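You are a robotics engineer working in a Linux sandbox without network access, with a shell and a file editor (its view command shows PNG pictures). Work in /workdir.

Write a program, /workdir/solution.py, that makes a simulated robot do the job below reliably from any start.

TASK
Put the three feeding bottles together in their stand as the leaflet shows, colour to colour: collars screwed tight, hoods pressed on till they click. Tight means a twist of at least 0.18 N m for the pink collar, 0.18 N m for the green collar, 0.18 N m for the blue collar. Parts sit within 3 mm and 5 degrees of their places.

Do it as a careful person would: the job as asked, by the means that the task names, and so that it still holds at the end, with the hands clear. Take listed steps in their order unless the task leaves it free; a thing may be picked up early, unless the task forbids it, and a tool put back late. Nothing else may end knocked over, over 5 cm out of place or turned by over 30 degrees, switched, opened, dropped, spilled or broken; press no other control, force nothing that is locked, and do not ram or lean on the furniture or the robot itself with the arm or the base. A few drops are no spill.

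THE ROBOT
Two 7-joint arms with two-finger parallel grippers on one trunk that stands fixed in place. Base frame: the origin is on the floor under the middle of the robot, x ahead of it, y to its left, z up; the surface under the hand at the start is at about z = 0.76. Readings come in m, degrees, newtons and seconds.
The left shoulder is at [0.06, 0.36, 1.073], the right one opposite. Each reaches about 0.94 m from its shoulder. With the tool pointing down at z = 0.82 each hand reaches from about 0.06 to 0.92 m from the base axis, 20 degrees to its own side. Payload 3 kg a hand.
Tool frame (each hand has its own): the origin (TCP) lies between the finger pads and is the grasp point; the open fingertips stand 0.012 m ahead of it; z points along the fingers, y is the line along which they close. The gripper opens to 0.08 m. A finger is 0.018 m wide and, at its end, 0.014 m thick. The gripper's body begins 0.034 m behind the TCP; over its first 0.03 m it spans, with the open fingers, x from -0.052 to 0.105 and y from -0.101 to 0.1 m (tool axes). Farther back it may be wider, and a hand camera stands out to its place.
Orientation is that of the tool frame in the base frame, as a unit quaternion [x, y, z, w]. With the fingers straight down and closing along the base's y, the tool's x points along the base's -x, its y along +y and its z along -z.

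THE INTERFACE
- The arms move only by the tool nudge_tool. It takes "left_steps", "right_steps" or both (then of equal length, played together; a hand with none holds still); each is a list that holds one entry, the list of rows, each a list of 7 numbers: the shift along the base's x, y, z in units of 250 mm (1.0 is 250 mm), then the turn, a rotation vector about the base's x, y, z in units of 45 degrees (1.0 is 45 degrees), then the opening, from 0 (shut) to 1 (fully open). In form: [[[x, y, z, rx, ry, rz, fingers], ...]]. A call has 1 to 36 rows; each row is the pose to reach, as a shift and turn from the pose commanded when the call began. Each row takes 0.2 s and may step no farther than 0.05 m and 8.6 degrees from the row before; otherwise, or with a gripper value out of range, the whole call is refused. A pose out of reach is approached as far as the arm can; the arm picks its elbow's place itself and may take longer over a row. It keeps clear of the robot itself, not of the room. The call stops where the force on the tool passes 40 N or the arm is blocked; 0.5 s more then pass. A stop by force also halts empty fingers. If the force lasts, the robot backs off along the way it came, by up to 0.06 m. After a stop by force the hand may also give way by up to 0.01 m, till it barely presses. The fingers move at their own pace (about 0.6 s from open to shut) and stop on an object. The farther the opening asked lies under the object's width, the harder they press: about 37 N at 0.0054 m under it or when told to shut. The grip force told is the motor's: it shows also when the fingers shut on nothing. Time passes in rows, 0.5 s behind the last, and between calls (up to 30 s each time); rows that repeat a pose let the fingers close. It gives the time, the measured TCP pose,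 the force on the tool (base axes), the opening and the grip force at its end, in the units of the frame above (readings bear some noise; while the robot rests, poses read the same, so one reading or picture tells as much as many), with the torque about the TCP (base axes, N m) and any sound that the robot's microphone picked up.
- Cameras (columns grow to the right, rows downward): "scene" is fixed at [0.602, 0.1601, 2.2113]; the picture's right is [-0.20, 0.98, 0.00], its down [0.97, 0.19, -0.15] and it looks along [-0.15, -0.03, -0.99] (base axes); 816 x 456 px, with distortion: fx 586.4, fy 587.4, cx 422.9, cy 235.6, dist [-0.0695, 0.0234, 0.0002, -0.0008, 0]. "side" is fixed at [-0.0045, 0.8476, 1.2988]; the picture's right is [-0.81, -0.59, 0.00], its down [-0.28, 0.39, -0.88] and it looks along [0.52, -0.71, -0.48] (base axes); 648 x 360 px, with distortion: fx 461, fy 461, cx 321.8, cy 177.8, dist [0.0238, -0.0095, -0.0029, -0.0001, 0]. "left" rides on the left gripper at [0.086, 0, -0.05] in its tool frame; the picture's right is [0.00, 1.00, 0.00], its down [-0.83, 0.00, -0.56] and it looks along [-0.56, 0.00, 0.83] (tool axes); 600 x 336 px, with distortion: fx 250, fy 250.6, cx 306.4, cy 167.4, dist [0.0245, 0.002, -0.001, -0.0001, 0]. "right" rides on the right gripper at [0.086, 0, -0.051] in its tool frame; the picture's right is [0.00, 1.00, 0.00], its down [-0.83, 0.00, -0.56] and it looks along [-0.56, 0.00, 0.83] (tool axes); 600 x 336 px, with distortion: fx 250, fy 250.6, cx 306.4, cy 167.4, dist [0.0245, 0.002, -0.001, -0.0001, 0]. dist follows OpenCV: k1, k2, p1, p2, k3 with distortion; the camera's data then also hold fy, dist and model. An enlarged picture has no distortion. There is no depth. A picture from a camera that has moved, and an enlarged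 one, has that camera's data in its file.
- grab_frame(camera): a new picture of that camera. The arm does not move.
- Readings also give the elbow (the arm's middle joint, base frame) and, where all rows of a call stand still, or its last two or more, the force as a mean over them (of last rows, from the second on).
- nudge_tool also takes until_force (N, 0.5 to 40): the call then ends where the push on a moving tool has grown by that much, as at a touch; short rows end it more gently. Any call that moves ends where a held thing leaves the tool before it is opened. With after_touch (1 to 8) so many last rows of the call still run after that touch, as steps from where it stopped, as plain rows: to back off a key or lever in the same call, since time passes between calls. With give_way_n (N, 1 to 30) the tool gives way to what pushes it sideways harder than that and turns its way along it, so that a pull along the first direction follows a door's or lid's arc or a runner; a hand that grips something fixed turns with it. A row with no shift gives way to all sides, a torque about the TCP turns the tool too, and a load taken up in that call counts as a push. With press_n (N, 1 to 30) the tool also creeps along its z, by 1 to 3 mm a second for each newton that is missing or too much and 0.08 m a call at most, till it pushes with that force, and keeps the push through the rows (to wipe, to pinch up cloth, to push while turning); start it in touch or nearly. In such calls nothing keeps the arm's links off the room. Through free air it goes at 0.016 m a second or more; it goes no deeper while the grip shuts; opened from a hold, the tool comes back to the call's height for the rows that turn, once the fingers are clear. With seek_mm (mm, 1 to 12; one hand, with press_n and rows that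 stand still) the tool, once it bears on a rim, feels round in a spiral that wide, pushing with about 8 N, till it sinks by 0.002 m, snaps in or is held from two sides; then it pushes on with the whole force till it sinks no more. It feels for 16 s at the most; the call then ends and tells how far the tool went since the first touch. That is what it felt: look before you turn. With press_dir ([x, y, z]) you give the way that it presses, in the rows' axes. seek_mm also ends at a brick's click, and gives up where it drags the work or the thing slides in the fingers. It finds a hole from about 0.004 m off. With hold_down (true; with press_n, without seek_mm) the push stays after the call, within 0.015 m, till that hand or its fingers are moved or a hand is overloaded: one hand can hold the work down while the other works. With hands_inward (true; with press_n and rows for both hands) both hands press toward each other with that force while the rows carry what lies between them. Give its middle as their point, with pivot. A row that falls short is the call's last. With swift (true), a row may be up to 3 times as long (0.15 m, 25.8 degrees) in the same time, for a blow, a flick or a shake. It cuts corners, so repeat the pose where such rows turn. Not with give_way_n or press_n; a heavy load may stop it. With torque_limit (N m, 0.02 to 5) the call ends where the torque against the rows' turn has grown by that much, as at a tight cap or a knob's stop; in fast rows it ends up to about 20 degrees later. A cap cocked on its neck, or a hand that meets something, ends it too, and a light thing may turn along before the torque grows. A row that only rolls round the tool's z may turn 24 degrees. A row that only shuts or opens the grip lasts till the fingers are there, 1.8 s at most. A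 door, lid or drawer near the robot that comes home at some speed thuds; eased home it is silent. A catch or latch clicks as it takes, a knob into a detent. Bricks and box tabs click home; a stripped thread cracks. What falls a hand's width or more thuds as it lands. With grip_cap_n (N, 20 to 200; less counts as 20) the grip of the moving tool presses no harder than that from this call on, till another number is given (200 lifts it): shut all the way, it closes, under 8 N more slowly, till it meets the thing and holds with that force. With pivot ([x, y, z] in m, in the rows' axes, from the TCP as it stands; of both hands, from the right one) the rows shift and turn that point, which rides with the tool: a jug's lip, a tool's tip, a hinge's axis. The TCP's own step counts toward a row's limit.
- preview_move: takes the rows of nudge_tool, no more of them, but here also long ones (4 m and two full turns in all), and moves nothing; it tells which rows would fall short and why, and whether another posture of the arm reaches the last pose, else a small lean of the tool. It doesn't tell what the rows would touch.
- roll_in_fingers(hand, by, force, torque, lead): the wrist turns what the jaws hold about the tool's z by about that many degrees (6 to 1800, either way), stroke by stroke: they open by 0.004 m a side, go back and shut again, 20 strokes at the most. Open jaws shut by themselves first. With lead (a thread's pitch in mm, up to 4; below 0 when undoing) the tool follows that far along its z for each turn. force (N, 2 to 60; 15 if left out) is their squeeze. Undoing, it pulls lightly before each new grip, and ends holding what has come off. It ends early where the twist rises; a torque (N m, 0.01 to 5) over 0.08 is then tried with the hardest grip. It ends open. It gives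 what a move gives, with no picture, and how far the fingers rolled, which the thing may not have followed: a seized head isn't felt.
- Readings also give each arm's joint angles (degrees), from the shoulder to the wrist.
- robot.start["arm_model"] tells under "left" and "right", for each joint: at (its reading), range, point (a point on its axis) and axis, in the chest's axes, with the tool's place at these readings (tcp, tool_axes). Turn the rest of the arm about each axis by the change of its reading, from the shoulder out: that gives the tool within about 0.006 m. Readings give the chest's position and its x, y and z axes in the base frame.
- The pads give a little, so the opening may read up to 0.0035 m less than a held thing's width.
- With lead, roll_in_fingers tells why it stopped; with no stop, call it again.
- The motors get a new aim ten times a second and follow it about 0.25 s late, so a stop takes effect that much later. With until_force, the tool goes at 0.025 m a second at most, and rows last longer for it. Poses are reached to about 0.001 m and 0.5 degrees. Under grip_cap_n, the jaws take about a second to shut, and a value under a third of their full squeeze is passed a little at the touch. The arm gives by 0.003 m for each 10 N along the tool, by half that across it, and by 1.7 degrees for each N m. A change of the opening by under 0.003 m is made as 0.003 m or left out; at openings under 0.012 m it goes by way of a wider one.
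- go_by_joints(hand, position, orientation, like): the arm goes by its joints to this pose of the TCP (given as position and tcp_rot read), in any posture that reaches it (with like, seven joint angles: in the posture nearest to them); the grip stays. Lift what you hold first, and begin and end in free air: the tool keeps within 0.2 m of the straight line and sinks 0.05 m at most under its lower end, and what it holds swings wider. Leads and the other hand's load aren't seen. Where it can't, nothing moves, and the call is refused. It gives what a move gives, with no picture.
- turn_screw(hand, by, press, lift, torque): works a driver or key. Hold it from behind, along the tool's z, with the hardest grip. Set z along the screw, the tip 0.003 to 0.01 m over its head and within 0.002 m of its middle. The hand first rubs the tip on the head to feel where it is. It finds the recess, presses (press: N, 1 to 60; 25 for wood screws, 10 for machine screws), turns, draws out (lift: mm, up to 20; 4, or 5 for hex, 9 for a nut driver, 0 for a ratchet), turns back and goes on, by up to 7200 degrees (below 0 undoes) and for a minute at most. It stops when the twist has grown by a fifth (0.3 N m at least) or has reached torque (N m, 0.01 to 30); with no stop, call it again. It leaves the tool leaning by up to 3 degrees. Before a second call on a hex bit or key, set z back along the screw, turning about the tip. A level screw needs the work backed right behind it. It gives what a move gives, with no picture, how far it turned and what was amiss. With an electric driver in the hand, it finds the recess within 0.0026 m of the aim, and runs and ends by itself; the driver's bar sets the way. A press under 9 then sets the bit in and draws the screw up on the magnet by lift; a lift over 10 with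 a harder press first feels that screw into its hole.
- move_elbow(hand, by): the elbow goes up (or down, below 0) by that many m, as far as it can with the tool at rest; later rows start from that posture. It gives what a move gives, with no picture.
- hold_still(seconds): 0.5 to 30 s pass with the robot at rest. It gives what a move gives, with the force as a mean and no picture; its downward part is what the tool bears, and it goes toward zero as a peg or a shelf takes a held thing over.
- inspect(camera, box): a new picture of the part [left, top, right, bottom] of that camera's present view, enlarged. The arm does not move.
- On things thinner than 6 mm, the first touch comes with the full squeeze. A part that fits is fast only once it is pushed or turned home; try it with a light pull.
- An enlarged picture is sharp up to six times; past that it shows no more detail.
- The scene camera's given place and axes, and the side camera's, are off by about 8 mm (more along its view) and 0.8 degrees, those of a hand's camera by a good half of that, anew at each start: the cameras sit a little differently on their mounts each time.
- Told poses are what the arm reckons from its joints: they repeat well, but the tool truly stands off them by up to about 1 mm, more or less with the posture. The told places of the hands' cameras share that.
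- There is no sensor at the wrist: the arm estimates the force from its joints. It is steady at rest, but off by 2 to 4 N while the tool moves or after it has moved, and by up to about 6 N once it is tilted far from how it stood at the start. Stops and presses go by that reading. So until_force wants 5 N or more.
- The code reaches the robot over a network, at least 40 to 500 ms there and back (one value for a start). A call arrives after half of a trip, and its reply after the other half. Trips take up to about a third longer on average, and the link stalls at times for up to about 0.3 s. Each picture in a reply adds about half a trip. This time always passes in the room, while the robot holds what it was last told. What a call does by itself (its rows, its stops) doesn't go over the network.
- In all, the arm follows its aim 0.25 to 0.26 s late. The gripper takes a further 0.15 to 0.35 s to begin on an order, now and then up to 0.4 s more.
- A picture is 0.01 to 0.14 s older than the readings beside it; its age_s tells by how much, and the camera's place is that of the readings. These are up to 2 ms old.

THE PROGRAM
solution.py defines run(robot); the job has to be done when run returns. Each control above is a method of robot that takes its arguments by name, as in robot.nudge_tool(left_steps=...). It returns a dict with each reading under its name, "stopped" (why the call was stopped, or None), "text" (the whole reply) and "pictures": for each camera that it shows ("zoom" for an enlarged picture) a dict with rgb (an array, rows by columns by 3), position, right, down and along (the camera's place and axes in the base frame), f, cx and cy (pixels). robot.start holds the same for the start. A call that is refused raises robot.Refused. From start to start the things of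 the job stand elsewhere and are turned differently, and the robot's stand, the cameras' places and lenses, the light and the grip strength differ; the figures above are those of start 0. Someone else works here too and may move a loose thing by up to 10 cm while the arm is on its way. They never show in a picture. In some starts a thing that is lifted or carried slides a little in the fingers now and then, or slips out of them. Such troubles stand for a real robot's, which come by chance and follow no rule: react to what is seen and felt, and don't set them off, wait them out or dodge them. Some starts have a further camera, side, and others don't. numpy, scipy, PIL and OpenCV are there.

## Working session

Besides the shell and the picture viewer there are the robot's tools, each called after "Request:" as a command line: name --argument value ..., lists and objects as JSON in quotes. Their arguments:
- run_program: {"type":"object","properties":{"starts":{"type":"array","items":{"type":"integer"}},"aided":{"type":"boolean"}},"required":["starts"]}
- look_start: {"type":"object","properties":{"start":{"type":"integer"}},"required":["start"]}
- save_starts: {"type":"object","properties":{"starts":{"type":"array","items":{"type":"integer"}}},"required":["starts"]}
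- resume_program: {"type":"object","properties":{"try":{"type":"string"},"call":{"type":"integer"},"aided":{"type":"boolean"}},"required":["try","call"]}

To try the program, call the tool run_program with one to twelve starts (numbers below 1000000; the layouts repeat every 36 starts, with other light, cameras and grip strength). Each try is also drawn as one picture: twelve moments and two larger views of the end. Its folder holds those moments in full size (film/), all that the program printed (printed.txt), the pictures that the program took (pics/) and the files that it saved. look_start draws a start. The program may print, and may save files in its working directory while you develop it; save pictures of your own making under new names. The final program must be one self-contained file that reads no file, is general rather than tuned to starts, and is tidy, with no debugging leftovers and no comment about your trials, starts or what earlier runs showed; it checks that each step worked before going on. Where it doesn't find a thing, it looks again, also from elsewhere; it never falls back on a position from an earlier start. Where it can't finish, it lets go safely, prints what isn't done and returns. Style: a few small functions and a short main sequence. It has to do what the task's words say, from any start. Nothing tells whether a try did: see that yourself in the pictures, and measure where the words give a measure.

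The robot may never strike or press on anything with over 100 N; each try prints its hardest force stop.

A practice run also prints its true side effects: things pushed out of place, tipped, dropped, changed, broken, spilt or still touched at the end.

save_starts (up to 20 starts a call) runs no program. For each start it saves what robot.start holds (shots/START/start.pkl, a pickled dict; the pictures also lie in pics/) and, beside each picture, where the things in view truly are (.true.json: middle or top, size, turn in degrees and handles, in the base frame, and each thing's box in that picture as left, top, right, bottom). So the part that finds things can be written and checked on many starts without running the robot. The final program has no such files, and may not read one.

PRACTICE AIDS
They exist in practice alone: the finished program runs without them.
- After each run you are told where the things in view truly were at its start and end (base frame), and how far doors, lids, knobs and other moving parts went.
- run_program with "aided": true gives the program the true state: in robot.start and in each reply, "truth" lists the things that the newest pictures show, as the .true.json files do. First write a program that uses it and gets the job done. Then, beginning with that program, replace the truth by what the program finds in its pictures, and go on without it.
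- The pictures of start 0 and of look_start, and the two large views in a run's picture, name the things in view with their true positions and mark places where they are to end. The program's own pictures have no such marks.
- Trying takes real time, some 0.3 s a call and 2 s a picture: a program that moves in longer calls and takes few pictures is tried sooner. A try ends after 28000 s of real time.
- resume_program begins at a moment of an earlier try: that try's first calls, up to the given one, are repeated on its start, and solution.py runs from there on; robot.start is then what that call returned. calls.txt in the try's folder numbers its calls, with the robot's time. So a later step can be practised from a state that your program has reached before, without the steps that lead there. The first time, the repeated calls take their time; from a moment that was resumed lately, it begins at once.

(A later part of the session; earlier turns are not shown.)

```bash
cd /workdir && wc -l src/*
```

```text
   41 src/a_head.py
   73 src/b_shapes.py
  144 src/c_view.py
   76 src/d_find.py
   57 src/e_chain.py
  124 src/f_arm.py
  143 src/g_room.py
  168 src/h_bench.py
  182 src/i_plan.py
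  187 src/j_skills.py
  109 src/k_screw.py
   39 src/m_main.py
 1343 total
```

```bash
cd /workdir && cat src/a_head* src/b_shapes* src/c_view*
```

```text
"""Assemble three feeding bottles in their stand: bottles, vent tubes, teats, collars, hoods."""
import copy
import itertools
from collections import Counter
from dataclasses import dataclass, replace
from functools import partial

import cv2
import numpy as np
from scipy.spatial import ConvexHull
from scipy.spatial.transform import Rotation

TABLE = 0.76
UP = np.array([0.0, 0.0, 1.0])
COLOURS = ("pink", "green", "blue")


def unit(v):
    return v / np.linalg.norm(v, axis=-1, keepdims=True)


def turn(vector):
    """Rotation matrix of a rotation vector in radians."""
    return Rotation.from_rotvec(vector).as_matrix()


def aligning(a, b):
    """The least rotation that takes the direction a to b."""
    axis = np.cross(a, b)
    return turn(axis * np.arctan2(np.linalg.norm(axis), a @ b) / (np.linalg.norm(axis) + 1e-12))


def heading(degrees):
    return np.array([np.cos(np.radians(degrees)), np.sin(np.radians(degrees)), 0.0])


def pointing(yaw, tilt=0.0):
    """Tool axes with the fingers down, leant forward by tilt and then turned by yaw (degrees)."""
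    return Rotation.from_euler("ZY", [yaw, -tilt], degrees=True).as_matrix() @ np.diag([-1.0, 1.0, -1.0])


def turned(*profiles):
    """Convex pieces of a solid of revolution, each given by (height, radius) pairs in mm."""
    angles = np.linspace(0, 2 * np.pi, 48, endpoint=False)
    return [np.array([[r * np.cos(a), r * np.sin(a), h] for h, r in profile for a in angles]) / 1000 for profile in profiles]


def box(xs, ys, zs):
    """Corners of a box, given by its spans in mm."""
    return np.array(list(itertools.product(xs, ys, zs))) / 1000


SHAPES = {
    "ring": turned([(10, 34.5), (32, 34.5)]),
    "bottle": turned([(0, 27.3), (85, 27.8), (98, 20.7)], [(98, 20.7), (114, 20.7)]),
    "tube": turned([(0, 4), (74, 4)], [(74, 4), (88, 16), (99, 16)], [(99, 20), (102, 20)]),
    "flange": turned([(99, 20), (102, 20)]),
    "teat": turned([(0, 11.5), (4.7, 11.5)], [(4.7, 20), (7.9, 20)], [(7.9, 14.4), (15.7, 14.4), (22, 13), (25.7, 10.8), (30.7, 5.7)],
                   [(30.7, 5.2), (37.7, 5.8), (44.2, 2.6)]),
    "nipple": turned([(11, 14.4), (15.7, 14.4), (22, 13), (25.7, 10.8), (30.7, 5.7)], [(30.7, 5.2), (37.7, 5.8), (44.2, 2.6)]),
    "collar": turned([(0, 27), (11.3, 27)], [(11.3, 24), (19.3, 24)]),
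    "hood": turned([(0, 27), (4, 27), (20, 26.2), (32, 25), (42, 21), (48, 16.5), (49.5, 12)]),
    "stand": [box((-130, 130), (-44, 44), (0, 10))],
    "rack": [box((-110, 110), (-35, 35), (0, 10))] + [turned([(10, 11), (42, 11)])[0] + [x, 0, 0] for x in (-0.075, 0, 0.075)],
    "leaflet": [np.array([[x, y, z] for y in (-0.215, 0.215) for x, z in ((-0.09, 0), (0.064, 0.266), (0.09, 0))])],
}
SHAPES["squeezed teat"] = [piece * [1, 0.73, 1] for piece in SHAPES["teat"]]


def hand_shape(opening):
    """Convex pieces of the gripper in its tool frame; the two fingers come first."""
    gap = 500 * opening
    finger = np.vstack([box((-9, 9), (gap, gap + 14), (-8, 12)), box((-11, 11), (gap + 6, gap + 26), (-34,))])
    return [finger, finger * [1, -1, 1], np.vstack([box((-19, 19), (-101, 101), (-34,)), box((-31, 31), (-103, 103), (-70, -100))]),
            box((-52, -28), (-25, 25), (-45, -85)), box((68, 105), (-16, 16), (-34, -70)), box((28, 80), (-12, 12), (-55, -100)),
            turned([(-100, 46), (-150, 46)])[0]]


@dataclass(eq=False)
class Thing:
    """A rigid thing: the middle of its foot, and its axes with z from foot to top.

    match is the share of its outline that was seen; worked counts the steps done on it since it was put in place.
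    """
    kind: str
    colour: str
    place: np.ndarray
    frame: np.ndarray
    match: float = 0.0
    worked: int = 0

    def __str__(self):
        return f"{self.colour} {self.kind}" if self.colour in COLOURS else self.kind

    def pieces(self):
        return [piece @ self.frame.T + self.place for piece in SHAPES[self.kind]]

    def at(self, height):
        return self.place + height * self.frame[:, 2]

    def middle(self):
        heights = np.vstack(SHAPES[self.kind])[:, 2]
        return self.at((heights.min() + heights.max()) / 2)

    def lean(self):
        """Degrees between its axis and the vertical."""
        return np.degrees(np.arccos(np.clip(self.frame[2, 2], -1, 1)))

    def placed(self, place, frame):
        """The thing, known in a frame at this pose, in the outer frame."""
        return self.moved(place, frame, np.zeros(3))

    def moved(self, shift, spin, pivot):
        return replace(self, place=spin @ (self.place - pivot) + pivot + shift, frame=spin @ self.frame)
TABLE_MIDDLE = np.dstack([*np.mgrid[0.36:0.6:0.004, -0.35:0.6:0.004], np.full((60, 238), TABLE)])


def chroma(rgb):
    logs = np.log(cv2.GaussianBlur(rgb.astype(np.float32), (0, 0), 0.9) + 6)
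    return logs[..., [0, 2]] - logs[..., 1:2]


def wood_chroma(rgb, pixels):
    """Colour of the table top, which most of the pixels show; all other colours are judged against it."""
    values = sample(chroma(rgb), pixels, (np.nan, np.nan)).reshape(-1, 2)
    wood = np.nanmedian(values, 0)
    for spread in (0.1, 0.06, 0.04, 0.04):
        wood = values[np.linalg.norm(values - wood, axis=1) < spread].mean(0)
    return wood


def tints(rgb, wood):
    """For each colour a picture that is about 1 or more where it shows and 0 elsewhere."""
    red, blue = np.moveaxis(chroma(rgb) - wood, -1, 0)
    warm, pale = 0.86 * red + 0.5 * blue, 0.86 * blue - 0.5 * red
    wedges = {"pink": (warm - 0.04, 1.5 * (0.48 - pale), 3 * pale + 0.1),
              "green": (-warm - 0.05, 1.5 * (0.5 - pale), 3 * pale + 0.15),
              "blue": (pale - 0.29, 2.5 * (0.17 - warm), 2 * warm + 1.1),
              "purple": (warm - 0.08, 1.5 * (pale - 0.33)),
              "amber": (-1.4 * pale - 0.04, warm + 0.45),
              "white": (1.1 * pale - 0.04, 2 * (0.5 - pale), 0.4 - 2 * np.abs(warm)),
              "wood": (0.4 - 2.5 * np.hypot(warm, pale),)}
    return {name: np.maximum(0, np.minimum.reduce(wedge)) / np.float32(0.2) for name, wedge in wedges.items()}


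def sample(image, pixels, outside=0.0):
    return cv2.remap(image, np.float32(pixels), None, cv2.INTER_LINEAR, borderMode=cv2.BORDER_CONSTANT, borderValue=outside)


def paint(image, corners, value):
    cv2.fillConvexPoly(image, cv2.convexHull(np.int32(np.clip(corners, -8000, 8000) * 8)), value, shift=3)


class View:
    """A picture of a hand's camera; mount is that camera's error (shift and turn along its own axes)."""

    def __init__(self, picture, wood, mount):
        self.told = np.array(picture["position"]), np.array([picture[k] for k in ("right", "down", "along")]).T
        self.f, self.centre = picture["f"], np.array([picture["cx"], picture["cy"]])
        self.remount(mount)
        self.wood = wood_chroma(picture["rgb"], self.project(TABLE_MIDDLE)) if wood is None else wood
        self.hues = np.float32(picture["rgb"] - 0.75 * picture["rgb"].mean(2, keepdims=True))
        self.tints = tints(picture["rgb"], self.wood)
        self.clear = np.ones(picture["rgb"].shape[:2], np.float32)

    def remount(self, mount):
        eye, axes = self.told
        self.eye, self.axes = eye + axes @ mount[:3], axes @ turn(mount[3:])

    def project(self, points):
        local = (points - self.eye) @ self.axes
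        return self.centre + self.f * local[..., :2] / np.maximum(local[..., 2:], 0.01)

    def hiding(self, pieces):
        """The view with all that these pieces cover marked as unseen."""
        view, clear = copy.copy(self), np.ones_like(self.clear)
        for piece in pieces:
            paint(clear, self.project(piece), 0)
        view.clear = self.clear * cv2.erode(clear, np.ones((9, 9)))
        return view

    def within(self, place, frame):
        """The whole view, in a frame at this pose."""
        view = copy.copy(self)
        view.eye, view.axes, view.clear = (self.eye - place) @ frame, frame.T @ self.axes, np.ones_like(self.clear)
        return view

    def outline(self, thing):
        """Points on the thing's outline (base frame) and the outward normals there (in the picture)."""
        points, normals, hulls = [], [], []
        for piece in thing.pieces():
            hull = cv2.convexHull(np.float32(self.project(piece)), returnPoints=False).ravel()
            corners = piece[np.append(hull, hull[0])]
            sides = np.diff(self.project(corners), axis=0)
            lengths = np.linalg.norm(sides, axis=1) + 1e-9
            outward = sides[:, ::-1] * [1, -1] / lengths[:, None]
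            stops = np.arange(0, lengths.sum(), max(2.0, lengths.sum() / 150))
            side, part = np.divmod(np.interp(stops, np.append(0, lengths.cumsum()), np.arange(len(corners))) * 0.999999, 1)
            side = side.astype(int)
            points.append(corners[side] + part[:, None] * (corners[side + 1] - corners[side]))
            normals.append(outward[side])
            hulls.append((outward, (outward * self.project(corners[1:])).sum(1)))
        points, normals = np.vstack(points), np.vstack(normals)
        beside = self.project(points) + 0.2 * normals
        free = np.all([(beside @ outward.T > bounds).any(1) for outward, bounds in hulls], 0)
        return points[free], normals[free]

    def edges(self, thing, reach):
        """For the outline's points in view: the pixels to the edge that shows (nan if none), and how a shift changes that."""
        points, normals = self.outline(thing)
        pixels, normals = self.project(points)[:, None], normals[:, None]
        steps = np.arange(-reach - 3, reach + 2.1, 0.5)[:, None]
        tint = sample(self.tints[thing.colour], pixels + steps * normals, np.nan)
        drop = np.nan_to_num(tint[:, :-6] - tint[:, 6:])
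        best = np.nan_to_num(np.minimum(drop, 1.5) - tint[:, 6:] - 0.4 * (steps[3:-3, 0] / reach) ** 2, nan=-9).argmax(1)
        across = steps[3 + best, None] + np.arange(-2.5, 4.1, 0.5)[:, None]
        colours = sample(self.hues, pixels + across * normals)
        colours = colours - colours[:, -2:].mean(1, keepdims=True)
        inner = colours[:, :2].mean(1, keepdims=True)
        cover = np.clip((colours * inner).sum(2) / ((inner ** 2).sum(2) + 1), 0, 1)
        gaps = np.where(drop[np.arange(len(best)), best] > 0.25, across[:, 0, 0] - 0.25 + 0.5 * cover.sum(1), np.nan)
        local = (points - self.eye) @ self.axes
        pulls = np.c_[normals[:, 0], -(normals[:, 0] * local[:, :2]).sum(1) / local[:, 2]] * self.f / local[:, 2:] @ self.axes.T
        seen = sample(self.clear, pixels + [[-3], [3]] * normals).min(1) > 0.99
        return points[seen], gaps[seen], pulls[seen]


SLIDES = (0.01, 0.01, 0, 0, 0, 0.1)
FLOATS = (0.01, 0.01, 0.005, 0.1, 0.1, 0.1)
SLIPS = (0.005, 0.001, 0.005, 0, 0.1, 0)
SINKS = (0, 0.001, 0.005, 0, 0, 0)
MOUNT = (0.004, 0.004, 0.008, 0.008, 0.008, 0.008)


def fit(things, views, freedom=SLIDES, reach=0.008, mount=None):
    """Moves things as one body till their outlines lie on the edges seen; given a camera's mount, refines that as well."""
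    spread = np.append(freedom, np.zeros(6) if mount is None else MOUNT)
    for span in np.geomspace(reach, 0.0015, 5):
        pivot, rows, misses, scales = things[0].middle(), [], [], []
        for view, thing in itertools.product(views, things):
            detail = view.f / np.linalg.norm(thing.middle() - view.eye)
            points, gaps, pulls = view.edges(thing, max(2, round(span * detail)))
            rows.append(np.c_[pulls, np.cross(points - pivot, pulls), -pulls @ view.axes, -np.cross(points - view.eye, pulls) @ view.axes])
            misses.append(gaps)
            scales.append(np.full(len(gaps), max(0.7, span * detail / 4)))
        rows, misses, scales = np.vstack(rows) * spread, np.nan_to_num(np.concatenate(misses), nan=1e3), np.concatenate(scales)
        step, known = np.zeros(12), np.append(np.zeros(6), np.zeros(6) if mount is None else mount / MOUNT)
        for width in (8, 6, 4, 3, 3):
            weights = np.maximum(0, 1 - ((misses - rows @ step) / (width * scales)) ** 2) ** 2 / (3 * scales) ** 2
            step = np.linalg.solve(rows.T * weights @ rows + np.eye(12), rows.T @ (weights * misses) - known)
        left, step = misses - rows @ step, step * spread
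        things = [thing.moved(step[:3], turn(step[3:6]), pivot) for thing in things]
        if mount is not None:
            mount += step[6:]
            for view in views:
                view.remount(mount)
    match = (np.abs(left) < 2 * scales).sum() / max(len(left), 30)
    return [replace(thing, match=match) for thing in things]
```

```bash
cd /workdir && cat src/d_find* src/e_chain* src/f_arm*
```

```text
CELL = 0.004
CORNER = np.array([0.05, -0.7])
GRID = CORNER + CELL * np.moveaxis(np.mgrid[:270, :390], 0, -1)


def overhead(views, colour, z):
    """Map of how surely the views show a colour at height z."""
    total, count = 0, 0.3
    for view in views:
        pixels = view.project(np.dstack([GRID, np.full(GRID.shape[:2], z)]))
        total = total + sample(np.minimum(view.tints[colour], 1) * view.clear, pixels)
        count = count + sample(view.clear, pixels)
    return total / count


def footprint(thing, shape, corner):
    mask = np.zeros(shape, np.float32)
    for piece in thing.pieces():
        paint(mask, (piece[:, 1::-1] - corner[::-1]) / CELL, 1)
    return mask


def likeness(seen, thing):
    """Map of how well the thing's footprint, shifted there from the origin, fits a colour map."""
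    half = int(np.abs(np.vstack(thing.pieces())[:, :2]).max() / CELL) + 6
    inside = footprint(thing, (2 * half + 1,) * 2, np.full(2, -half * CELL))
    around = cv2.dilate(inside, np.ones((9, 9))) - cv2.dilate(inside, np.ones((3, 3)))
    return cv2.filter2D(seen, -1, inside / inside.sum() - 0.6 * around / around.sum(), borderType=cv2.BORDER_CONSTANT)


def find_stand(views):
    """The three rings, in a row on their white plate."""
    maps = {colour: likeness(overhead(views, colour, TABLE + 0.025), Thing("ring", colour, np.zeros(3), np.eye(3))) for colour in COLOURS}
    white, guesses = overhead(views, "white", TABLE + 0.01), []
    for yaw in range(0, 180, 4):
        frame, offsets = turn(np.radians(yaw) * UP), np.outer((-1, 0, 1), 0.086 * heading(yaw))
        plate = likeness(white, Thing("stand", "white", np.zeros(3), frame))
        for order in itertools.permutations(COLOURS):
            score = plate + 2 * np.minimum.reduce([np.roll(maps[c], -np.int32(np.round(o[:2] / CELL)), (0, 1)) for c, o in zip(order, offsets)])
            middle = np.append(GRID.reshape(-1, 2)[score.argmax()], TABLE)
            guesses.append((score.max(), [Thing("ring", c, middle + o, frame) for c, o in zip(order, offsets)]))
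    guesses.sort(key=lambda guess: -guess[0])
    found = []
    while guesses and len(found) < 3:
        found.append(fit(guesses[0][1], views, reach=0.015))
        guesses = [guess for guess in guesses if np.linalg.norm(guess[1][1].place - guesses[0][1][1].place) > 0.03]
    return max(found, key=lambda rings: rings[0].match)


def find_table(views):
    """Lowest and highest corner of the table top, which stands in a corner of the room."""
    wood = overhead(views, "wood", TABLE) > 0.4
    back = np.flatnonzero(wood.sum(1) * CELL > 0.25).max()
    right = np.flatnonzero(wood[back - 80:back].mean(0) > 0.4).min()
    x, y = GRID[back, right]
    return np.array([x - 0.55, y]), np.array([x, y + 1.1])


def resting(kind, colour, leans, yaws):
    """The thing with its middle over the origin and lying on the table, in each of these attitudes (degrees)."""
    things = [Thing(kind, colour, np.zeros(3), Rotation.from_euler("ZY", angles, degrees=True).as_matrix())
              for angles in itertools.product(yaws, leans)]
    return [replace(t, place=np.append(-t.middle()[:2], TABLE - np.vstack(t.pieces())[:, 2].min())) for t in things]


def find(views, attitudes, allowed, freedom=SLIDES, tries=6, height=None):
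    """Fits of a thing at the likeliest allowed places, the best first."""
    seen = overhead(views, attitudes[0].colour, height or attitudes[0].middle()[2])
    scores = np.array([likeness(seen, attitude) for attitude in attitudes])
    peaks, found = scores.max(0) * allowed, []
    while peaks.max() > 0.12 and len(found) < tries:
        row, column = np.unravel_index(peaks.argmax(), peaks.shape)
        attitude = attitudes[scores[:, row, column].argmax()]
        found += fit([replace(attitude, place=attitude.place + np.append(GRID[row, column], 0))], views, freedom, 0.014)
        cv2.circle(peaks, (int(column), int(row)), 8, 0, -1)
    return sorted(found, key=lambda thing: -thing.match)
class Chain:
    """Kinematics of one arm, for many postures at once (joint angles in radians)."""

    def __init__(self, model, chest):
        self.at, (self.low, self.high) = np.radians(model["at"]), np.radians(model["range"]).T
        self.points, self.axes = np.array(model["point"]) + chest, unit(np.array(model["axis"]))
        self.tcp, self.tool = np.array(model["tcp"]) + chest, np.array(model["tool_axes"]).T
        self.cross = [np.cross(np.eye(3), axis) for axis in self.axes]

    def forward(self, q):
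        """Points and axes of the joints, and place and axes of the tool."""
        R, t = np.tile(np.eye(3), (len(q), 1, 1)), np.zeros((len(q), 3))
        points, axes = [], []
        for angle, point, axis, K in zip((q - self.at).T[:, :, None, None], self.points, self.axes, self.cross):
            points.append(R @ point + t)
            axes.append(R @ axis)
            R = R @ (np.eye(3) + np.sin(angle) * K + (1 - np.cos(angle)) * (K @ K))
            t = points[-1] - R @ point
        return np.stack(points, 1), np.stack(axes, 1), R @ self.tcp + t, R @ self.tool

    def refine(self, q, places, frames, steps=30):
        """Postures near q, with the elbow swung about as far aside, that reach the poses; and which of them do reach."""
        low, high, swivel = self.low + 0.12, self.high - 0.12, q[:, 2]
        low[3] = 0.68
        for step in range(steps + 1):
            points, axes, tcp, R = self.forward(q)
            spin = Rotation.from_matrix(frames @ R.transpose(0, 2, 1)).as_rotvec()
            miss = np.concatenate([places - tcp, 0.3 * spin], 1)
            if step == steps:
                return q, np.linalg.norm(miss, axis=1) < 0.001
            J = np.concatenate([np.cross(axes, tcp[:, None] - points), 0.3 * axes], 2)
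            stiff = np.full(q.shape, 0.004 if step < steps - 8 else 0.0002) + 5.0 * ((q <= low) | (q >= high)) * (step % 3 > 0)
            pull = np.zeros(q.shape)
            if step < steps - 8:
                stiff[:, 2] += 0.02
                pull[:, 2] = 0.02 * (swivel - q[:, 2])
            change = np.linalg.solve(J @ J.transpose(0, 2, 1) + stiff[:, :, None] * np.eye(7),
                                     J @ miss[:, :, None] + pull[:, :, None])[:, :, 0]
            q = np.clip(q + change / np.maximum(1, np.abs(change).max(1, keepdims=True) / 0.5), low, high)

    def strain(self, q):
        """How awkward postures are: elbow swung aside, wrist twisted, joints near their ends."""
        near_end = np.maximum(0, 0.45 - np.minimum(q - self.low, self.high - q))
        return q[..., 2] ** 2 + 0.1 * q[..., 4] ** 2 + 12 * (near_end ** 2).sum(-1) + 0.3 * np.maximum(0, 1.1 - q[..., 3])

    def inverse(self, places, frames, swivel=0.0):
        """The easiest posture for each pose with the elbow about so far aside, and its strain (infinite if out of reach)."""
        middle = (self.low[6] + self.high[6]) / 2
        seeds = np.array([[0, 0.2 + 0.8 * abs(swivel), swivel, 1.9, twist, 1.0, middle + roll] for twist in (-1.2, 1.2) for roll in (-1.9, 0, 1.9)])
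        reach = places - 0.2 * frames[:, :, 2] - self.points[0]
        q = np.tile(seeds, (len(places), 1, 1))
        q[:, :, 0] = (self.axes[0, 2] * np.arctan2(reach[:, 1], reach[:, 0]))[:, None] - swivel
        q, reached = self.refine(q.reshape(-1, 7), places.repeat(len(seeds), 0), frames.repeat(len(seeds), 0))
        strain = np.where(reached, self.strain(q), np.inf).reshape(len(places), -1)
        return q.reshape(len(places), -1, 7)[np.arange(len(places)), strain.argmin(1)], strain.min(1)


class Trouble(Exception):
    """A step did not go as it should."""


class Arm:
    """One arm with its gripper and camera.

    load is the part that it holds and sight where that seems to be, both in the tool frame;
    home is the pose in which it waits, and keep_off the space that the other arm fills in its own;
    strain is how far the tool has been pushed off its commanded place;
    whim is how much chance may sway the choice of its poses, so that a step that keeps failing is tried in other ways.
    """

    def __init__(self, robot, side, readings):
        self.robot, self.side, self.readings = robot, side, readings
        self.chain = Chain(robot.start["arm_model"][side], np.array(robot.start["chest position"]))
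        self.inward = 1 if side == "right" else -1
        self.opening, self.mount, self.strain = 0.08, np.zeros(6), np.zeros(3)
        self.load = self.sight = self.wood = self.home = self.keep_off = None
        self.whim, self.clicked = 0.0, False
        self.lens = View(robot.start["pictures"][side], np.zeros(2), self.mount).within(*self.pose())

    def read(self, name):
        return np.array(self.readings[f"{self.side}_{name}"], float)

    def pose(self):
        return self.read("position"), Rotation.from_quat(self.read("tcp_rot")).as_matrix()

    def width(self):
        return float(self.read("gripper_width"))

    def posture(self):
        return np.radians(self.read("joint angles"))

    def held(self):
        """The load in the base frame."""
        return self.load.placed(*self.pose())

    def hold(self, part):
        """Takes note of a part as the load, which the jaws have centred between them, and of how it looks there."""
        place, frame = self.pose()
        load, flat = part.moved(-place, frame.T, place), np.array([1, 0, 1])
        along, axis = -load.place @ load.frame[:, 2], unit(load.frame[:, 2] * flat)
        axes = np.array([np.cross([0, 1, 0], axis), [0, 1, 0], axis]).T
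        self.load = self.sight = replace(load, place=load.at(along) * flat - along * axis, frame=axes)
        slip = self.slip(self.look(self.held()))
        self.sight = slip.placed(self.sight.place, self.sight.frame)

    def slip(self, view):
        """How the load seems to have moved, in its own frame, since its sight was noted."""
        soft, sight = self.load.kind == "teat", self.sight.placed(*self.pose())
        model = Thing("squeezed teat" if soft else self.load.kind, self.load.colour, np.zeros(3), np.eye(3))
        return fit([model], [view.within(sight.place, sight.frame)], SINKS if soft else SLIPS, 0.012)[0]

    def check_load(self, view):
        """Tells whether the load is seen in the fingers, and takes note if it has slid there."""
        slip = self.slip(view)
        slip = replace(slip, kind=self.load.kind, place=slip.place * [1, 0, 1])
        if slip.match > 0.35 and (np.linalg.norm(slip.place) > 0.0015 or slip.lean() > 3):
            self.load, self.sight = (slip.placed(thing.place, thing.frame) for thing in (self.load, self.sight))
        return slip.match > 0.35

    def order(self, control, **arguments):
        try:
            reply = getattr(self.robot, control)(**arguments)
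        except self.robot.Refused as refusal:
            raise Trouble(refusal) from refusal
        self.readings.update(reply)
        self.strain, self.clicked = np.zeros(3), bool(self.load) and (self.clicked or "heard: snap" in reply["text"])
        if "left the tool" in (reply["stopped"] or "") or self.load and self.width() < 0.004:
            lost, self.load = self.load, None
            raise Trouble(f"the {lost or 'part'} slipped out of the fingers")
        if reply["stopped"] and not {"until_force", "torque_limit", "seek_mm"} & set(arguments):
            raise Trouble(reply["stopped"])
        return reply

    def nudge(self, shift=(0, 0, 0), spin=(0, 0, 0), rows=1, **options):
        """Shifts (m) and turns (degrees) the tool in even rows, and lets it come to rest."""
        whole, ease = np.append(np.divide(shift, 0.25), np.divide(spin, 45)), np.append(self.strain / 0.25, np.zeros(3))
        steps = [[*(ease + whole * min(1, k / rows)).tolist(), self.opening / 0.08] for k in range(1, rows + 2)]
        return self.order("nudge_tool", **{f"{self.side}_steps": [steps]}, **options)

    def glide(self, place, frame=None, pace=0.03, **options):
        """Goes straight to a pose; pace is the length of a row."""
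        now, axes = self.pose()
        spin = Rotation.from_matrix((axes if frame is None else frame) @ axes.T).as_rotvec(degrees=True)
        rows = max(np.linalg.norm(place - now) / pace, np.linalg.norm(spin) / 7, 1)
        return self.nudge(place - now, spin, min(35, int(np.ceil(rows))), **options)

    def touch(self, place):
        """Goes gently toward a place; tells whether something was met on the way."""
        return bool(self.glide(place, pace=0.005, until_force=7)["stopped"])

    def press(self, force, turn_by=0, rows=6, **options):
        """Pushes straight down with a force, turning about the vertical meanwhile; the next other move takes the push off."""
        self.strain = np.zeros(3)
        reply = self.nudge(spin=turn_by * UP, rows=rows, press_n=force, press_dir=[0, 0, -1], **options)
        if not reply["stopped"]:
            self.strain = 0.00055 * max(0, self.read("contact_force")[2]) * UP
        return reply

    def jaws(self, opening, **options):
        if self.strain.any():
            self.nudge()
        self.opening, before = float(np.clip(opening, 0, 0.08)), self.pose()[0]
        self.nudge(**options)
        if np.linalg.norm(self.pose()[0] - before) > 0.002 and opening == 0:
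            self.strain = self.pose()[0] - before

    def swing(self, place, frame, posture):
        self.order("go_by_joints", hand=self.side, position=place.tolist(), orientation=Rotation.from_matrix(frame).as_quat().tolist(),
                   like=np.degrees(posture).tolist())

    def look(self, *things):
        """A picture from the hand's camera, enlarged on the given things."""
        place, frame = self.pose()
        low, high = np.zeros(2), np.array(self.lens.clear.shape[::-1])
        if things:
            pixels = self.lens.project((np.vstack([p for thing in things for p in thing.pieces()]) - place) @ frame)
            low, high = np.clip(pixels.min(0) - 24, 0, high - 48), np.clip(pixels.max(0) + 24, 48, high)
        picture = self.robot.inspect(camera=self.side, box=np.int32([*low, *high]).tolist())["pictures"]["zoom"]
        view, own = View(picture, self.wood, self.mount), hand_shape(self.width())[:2] + (self.load.pieces() if self.load else [])
        self.wood = view.wood
        return view.hiding([piece @ frame.T + place for piece in own])
```

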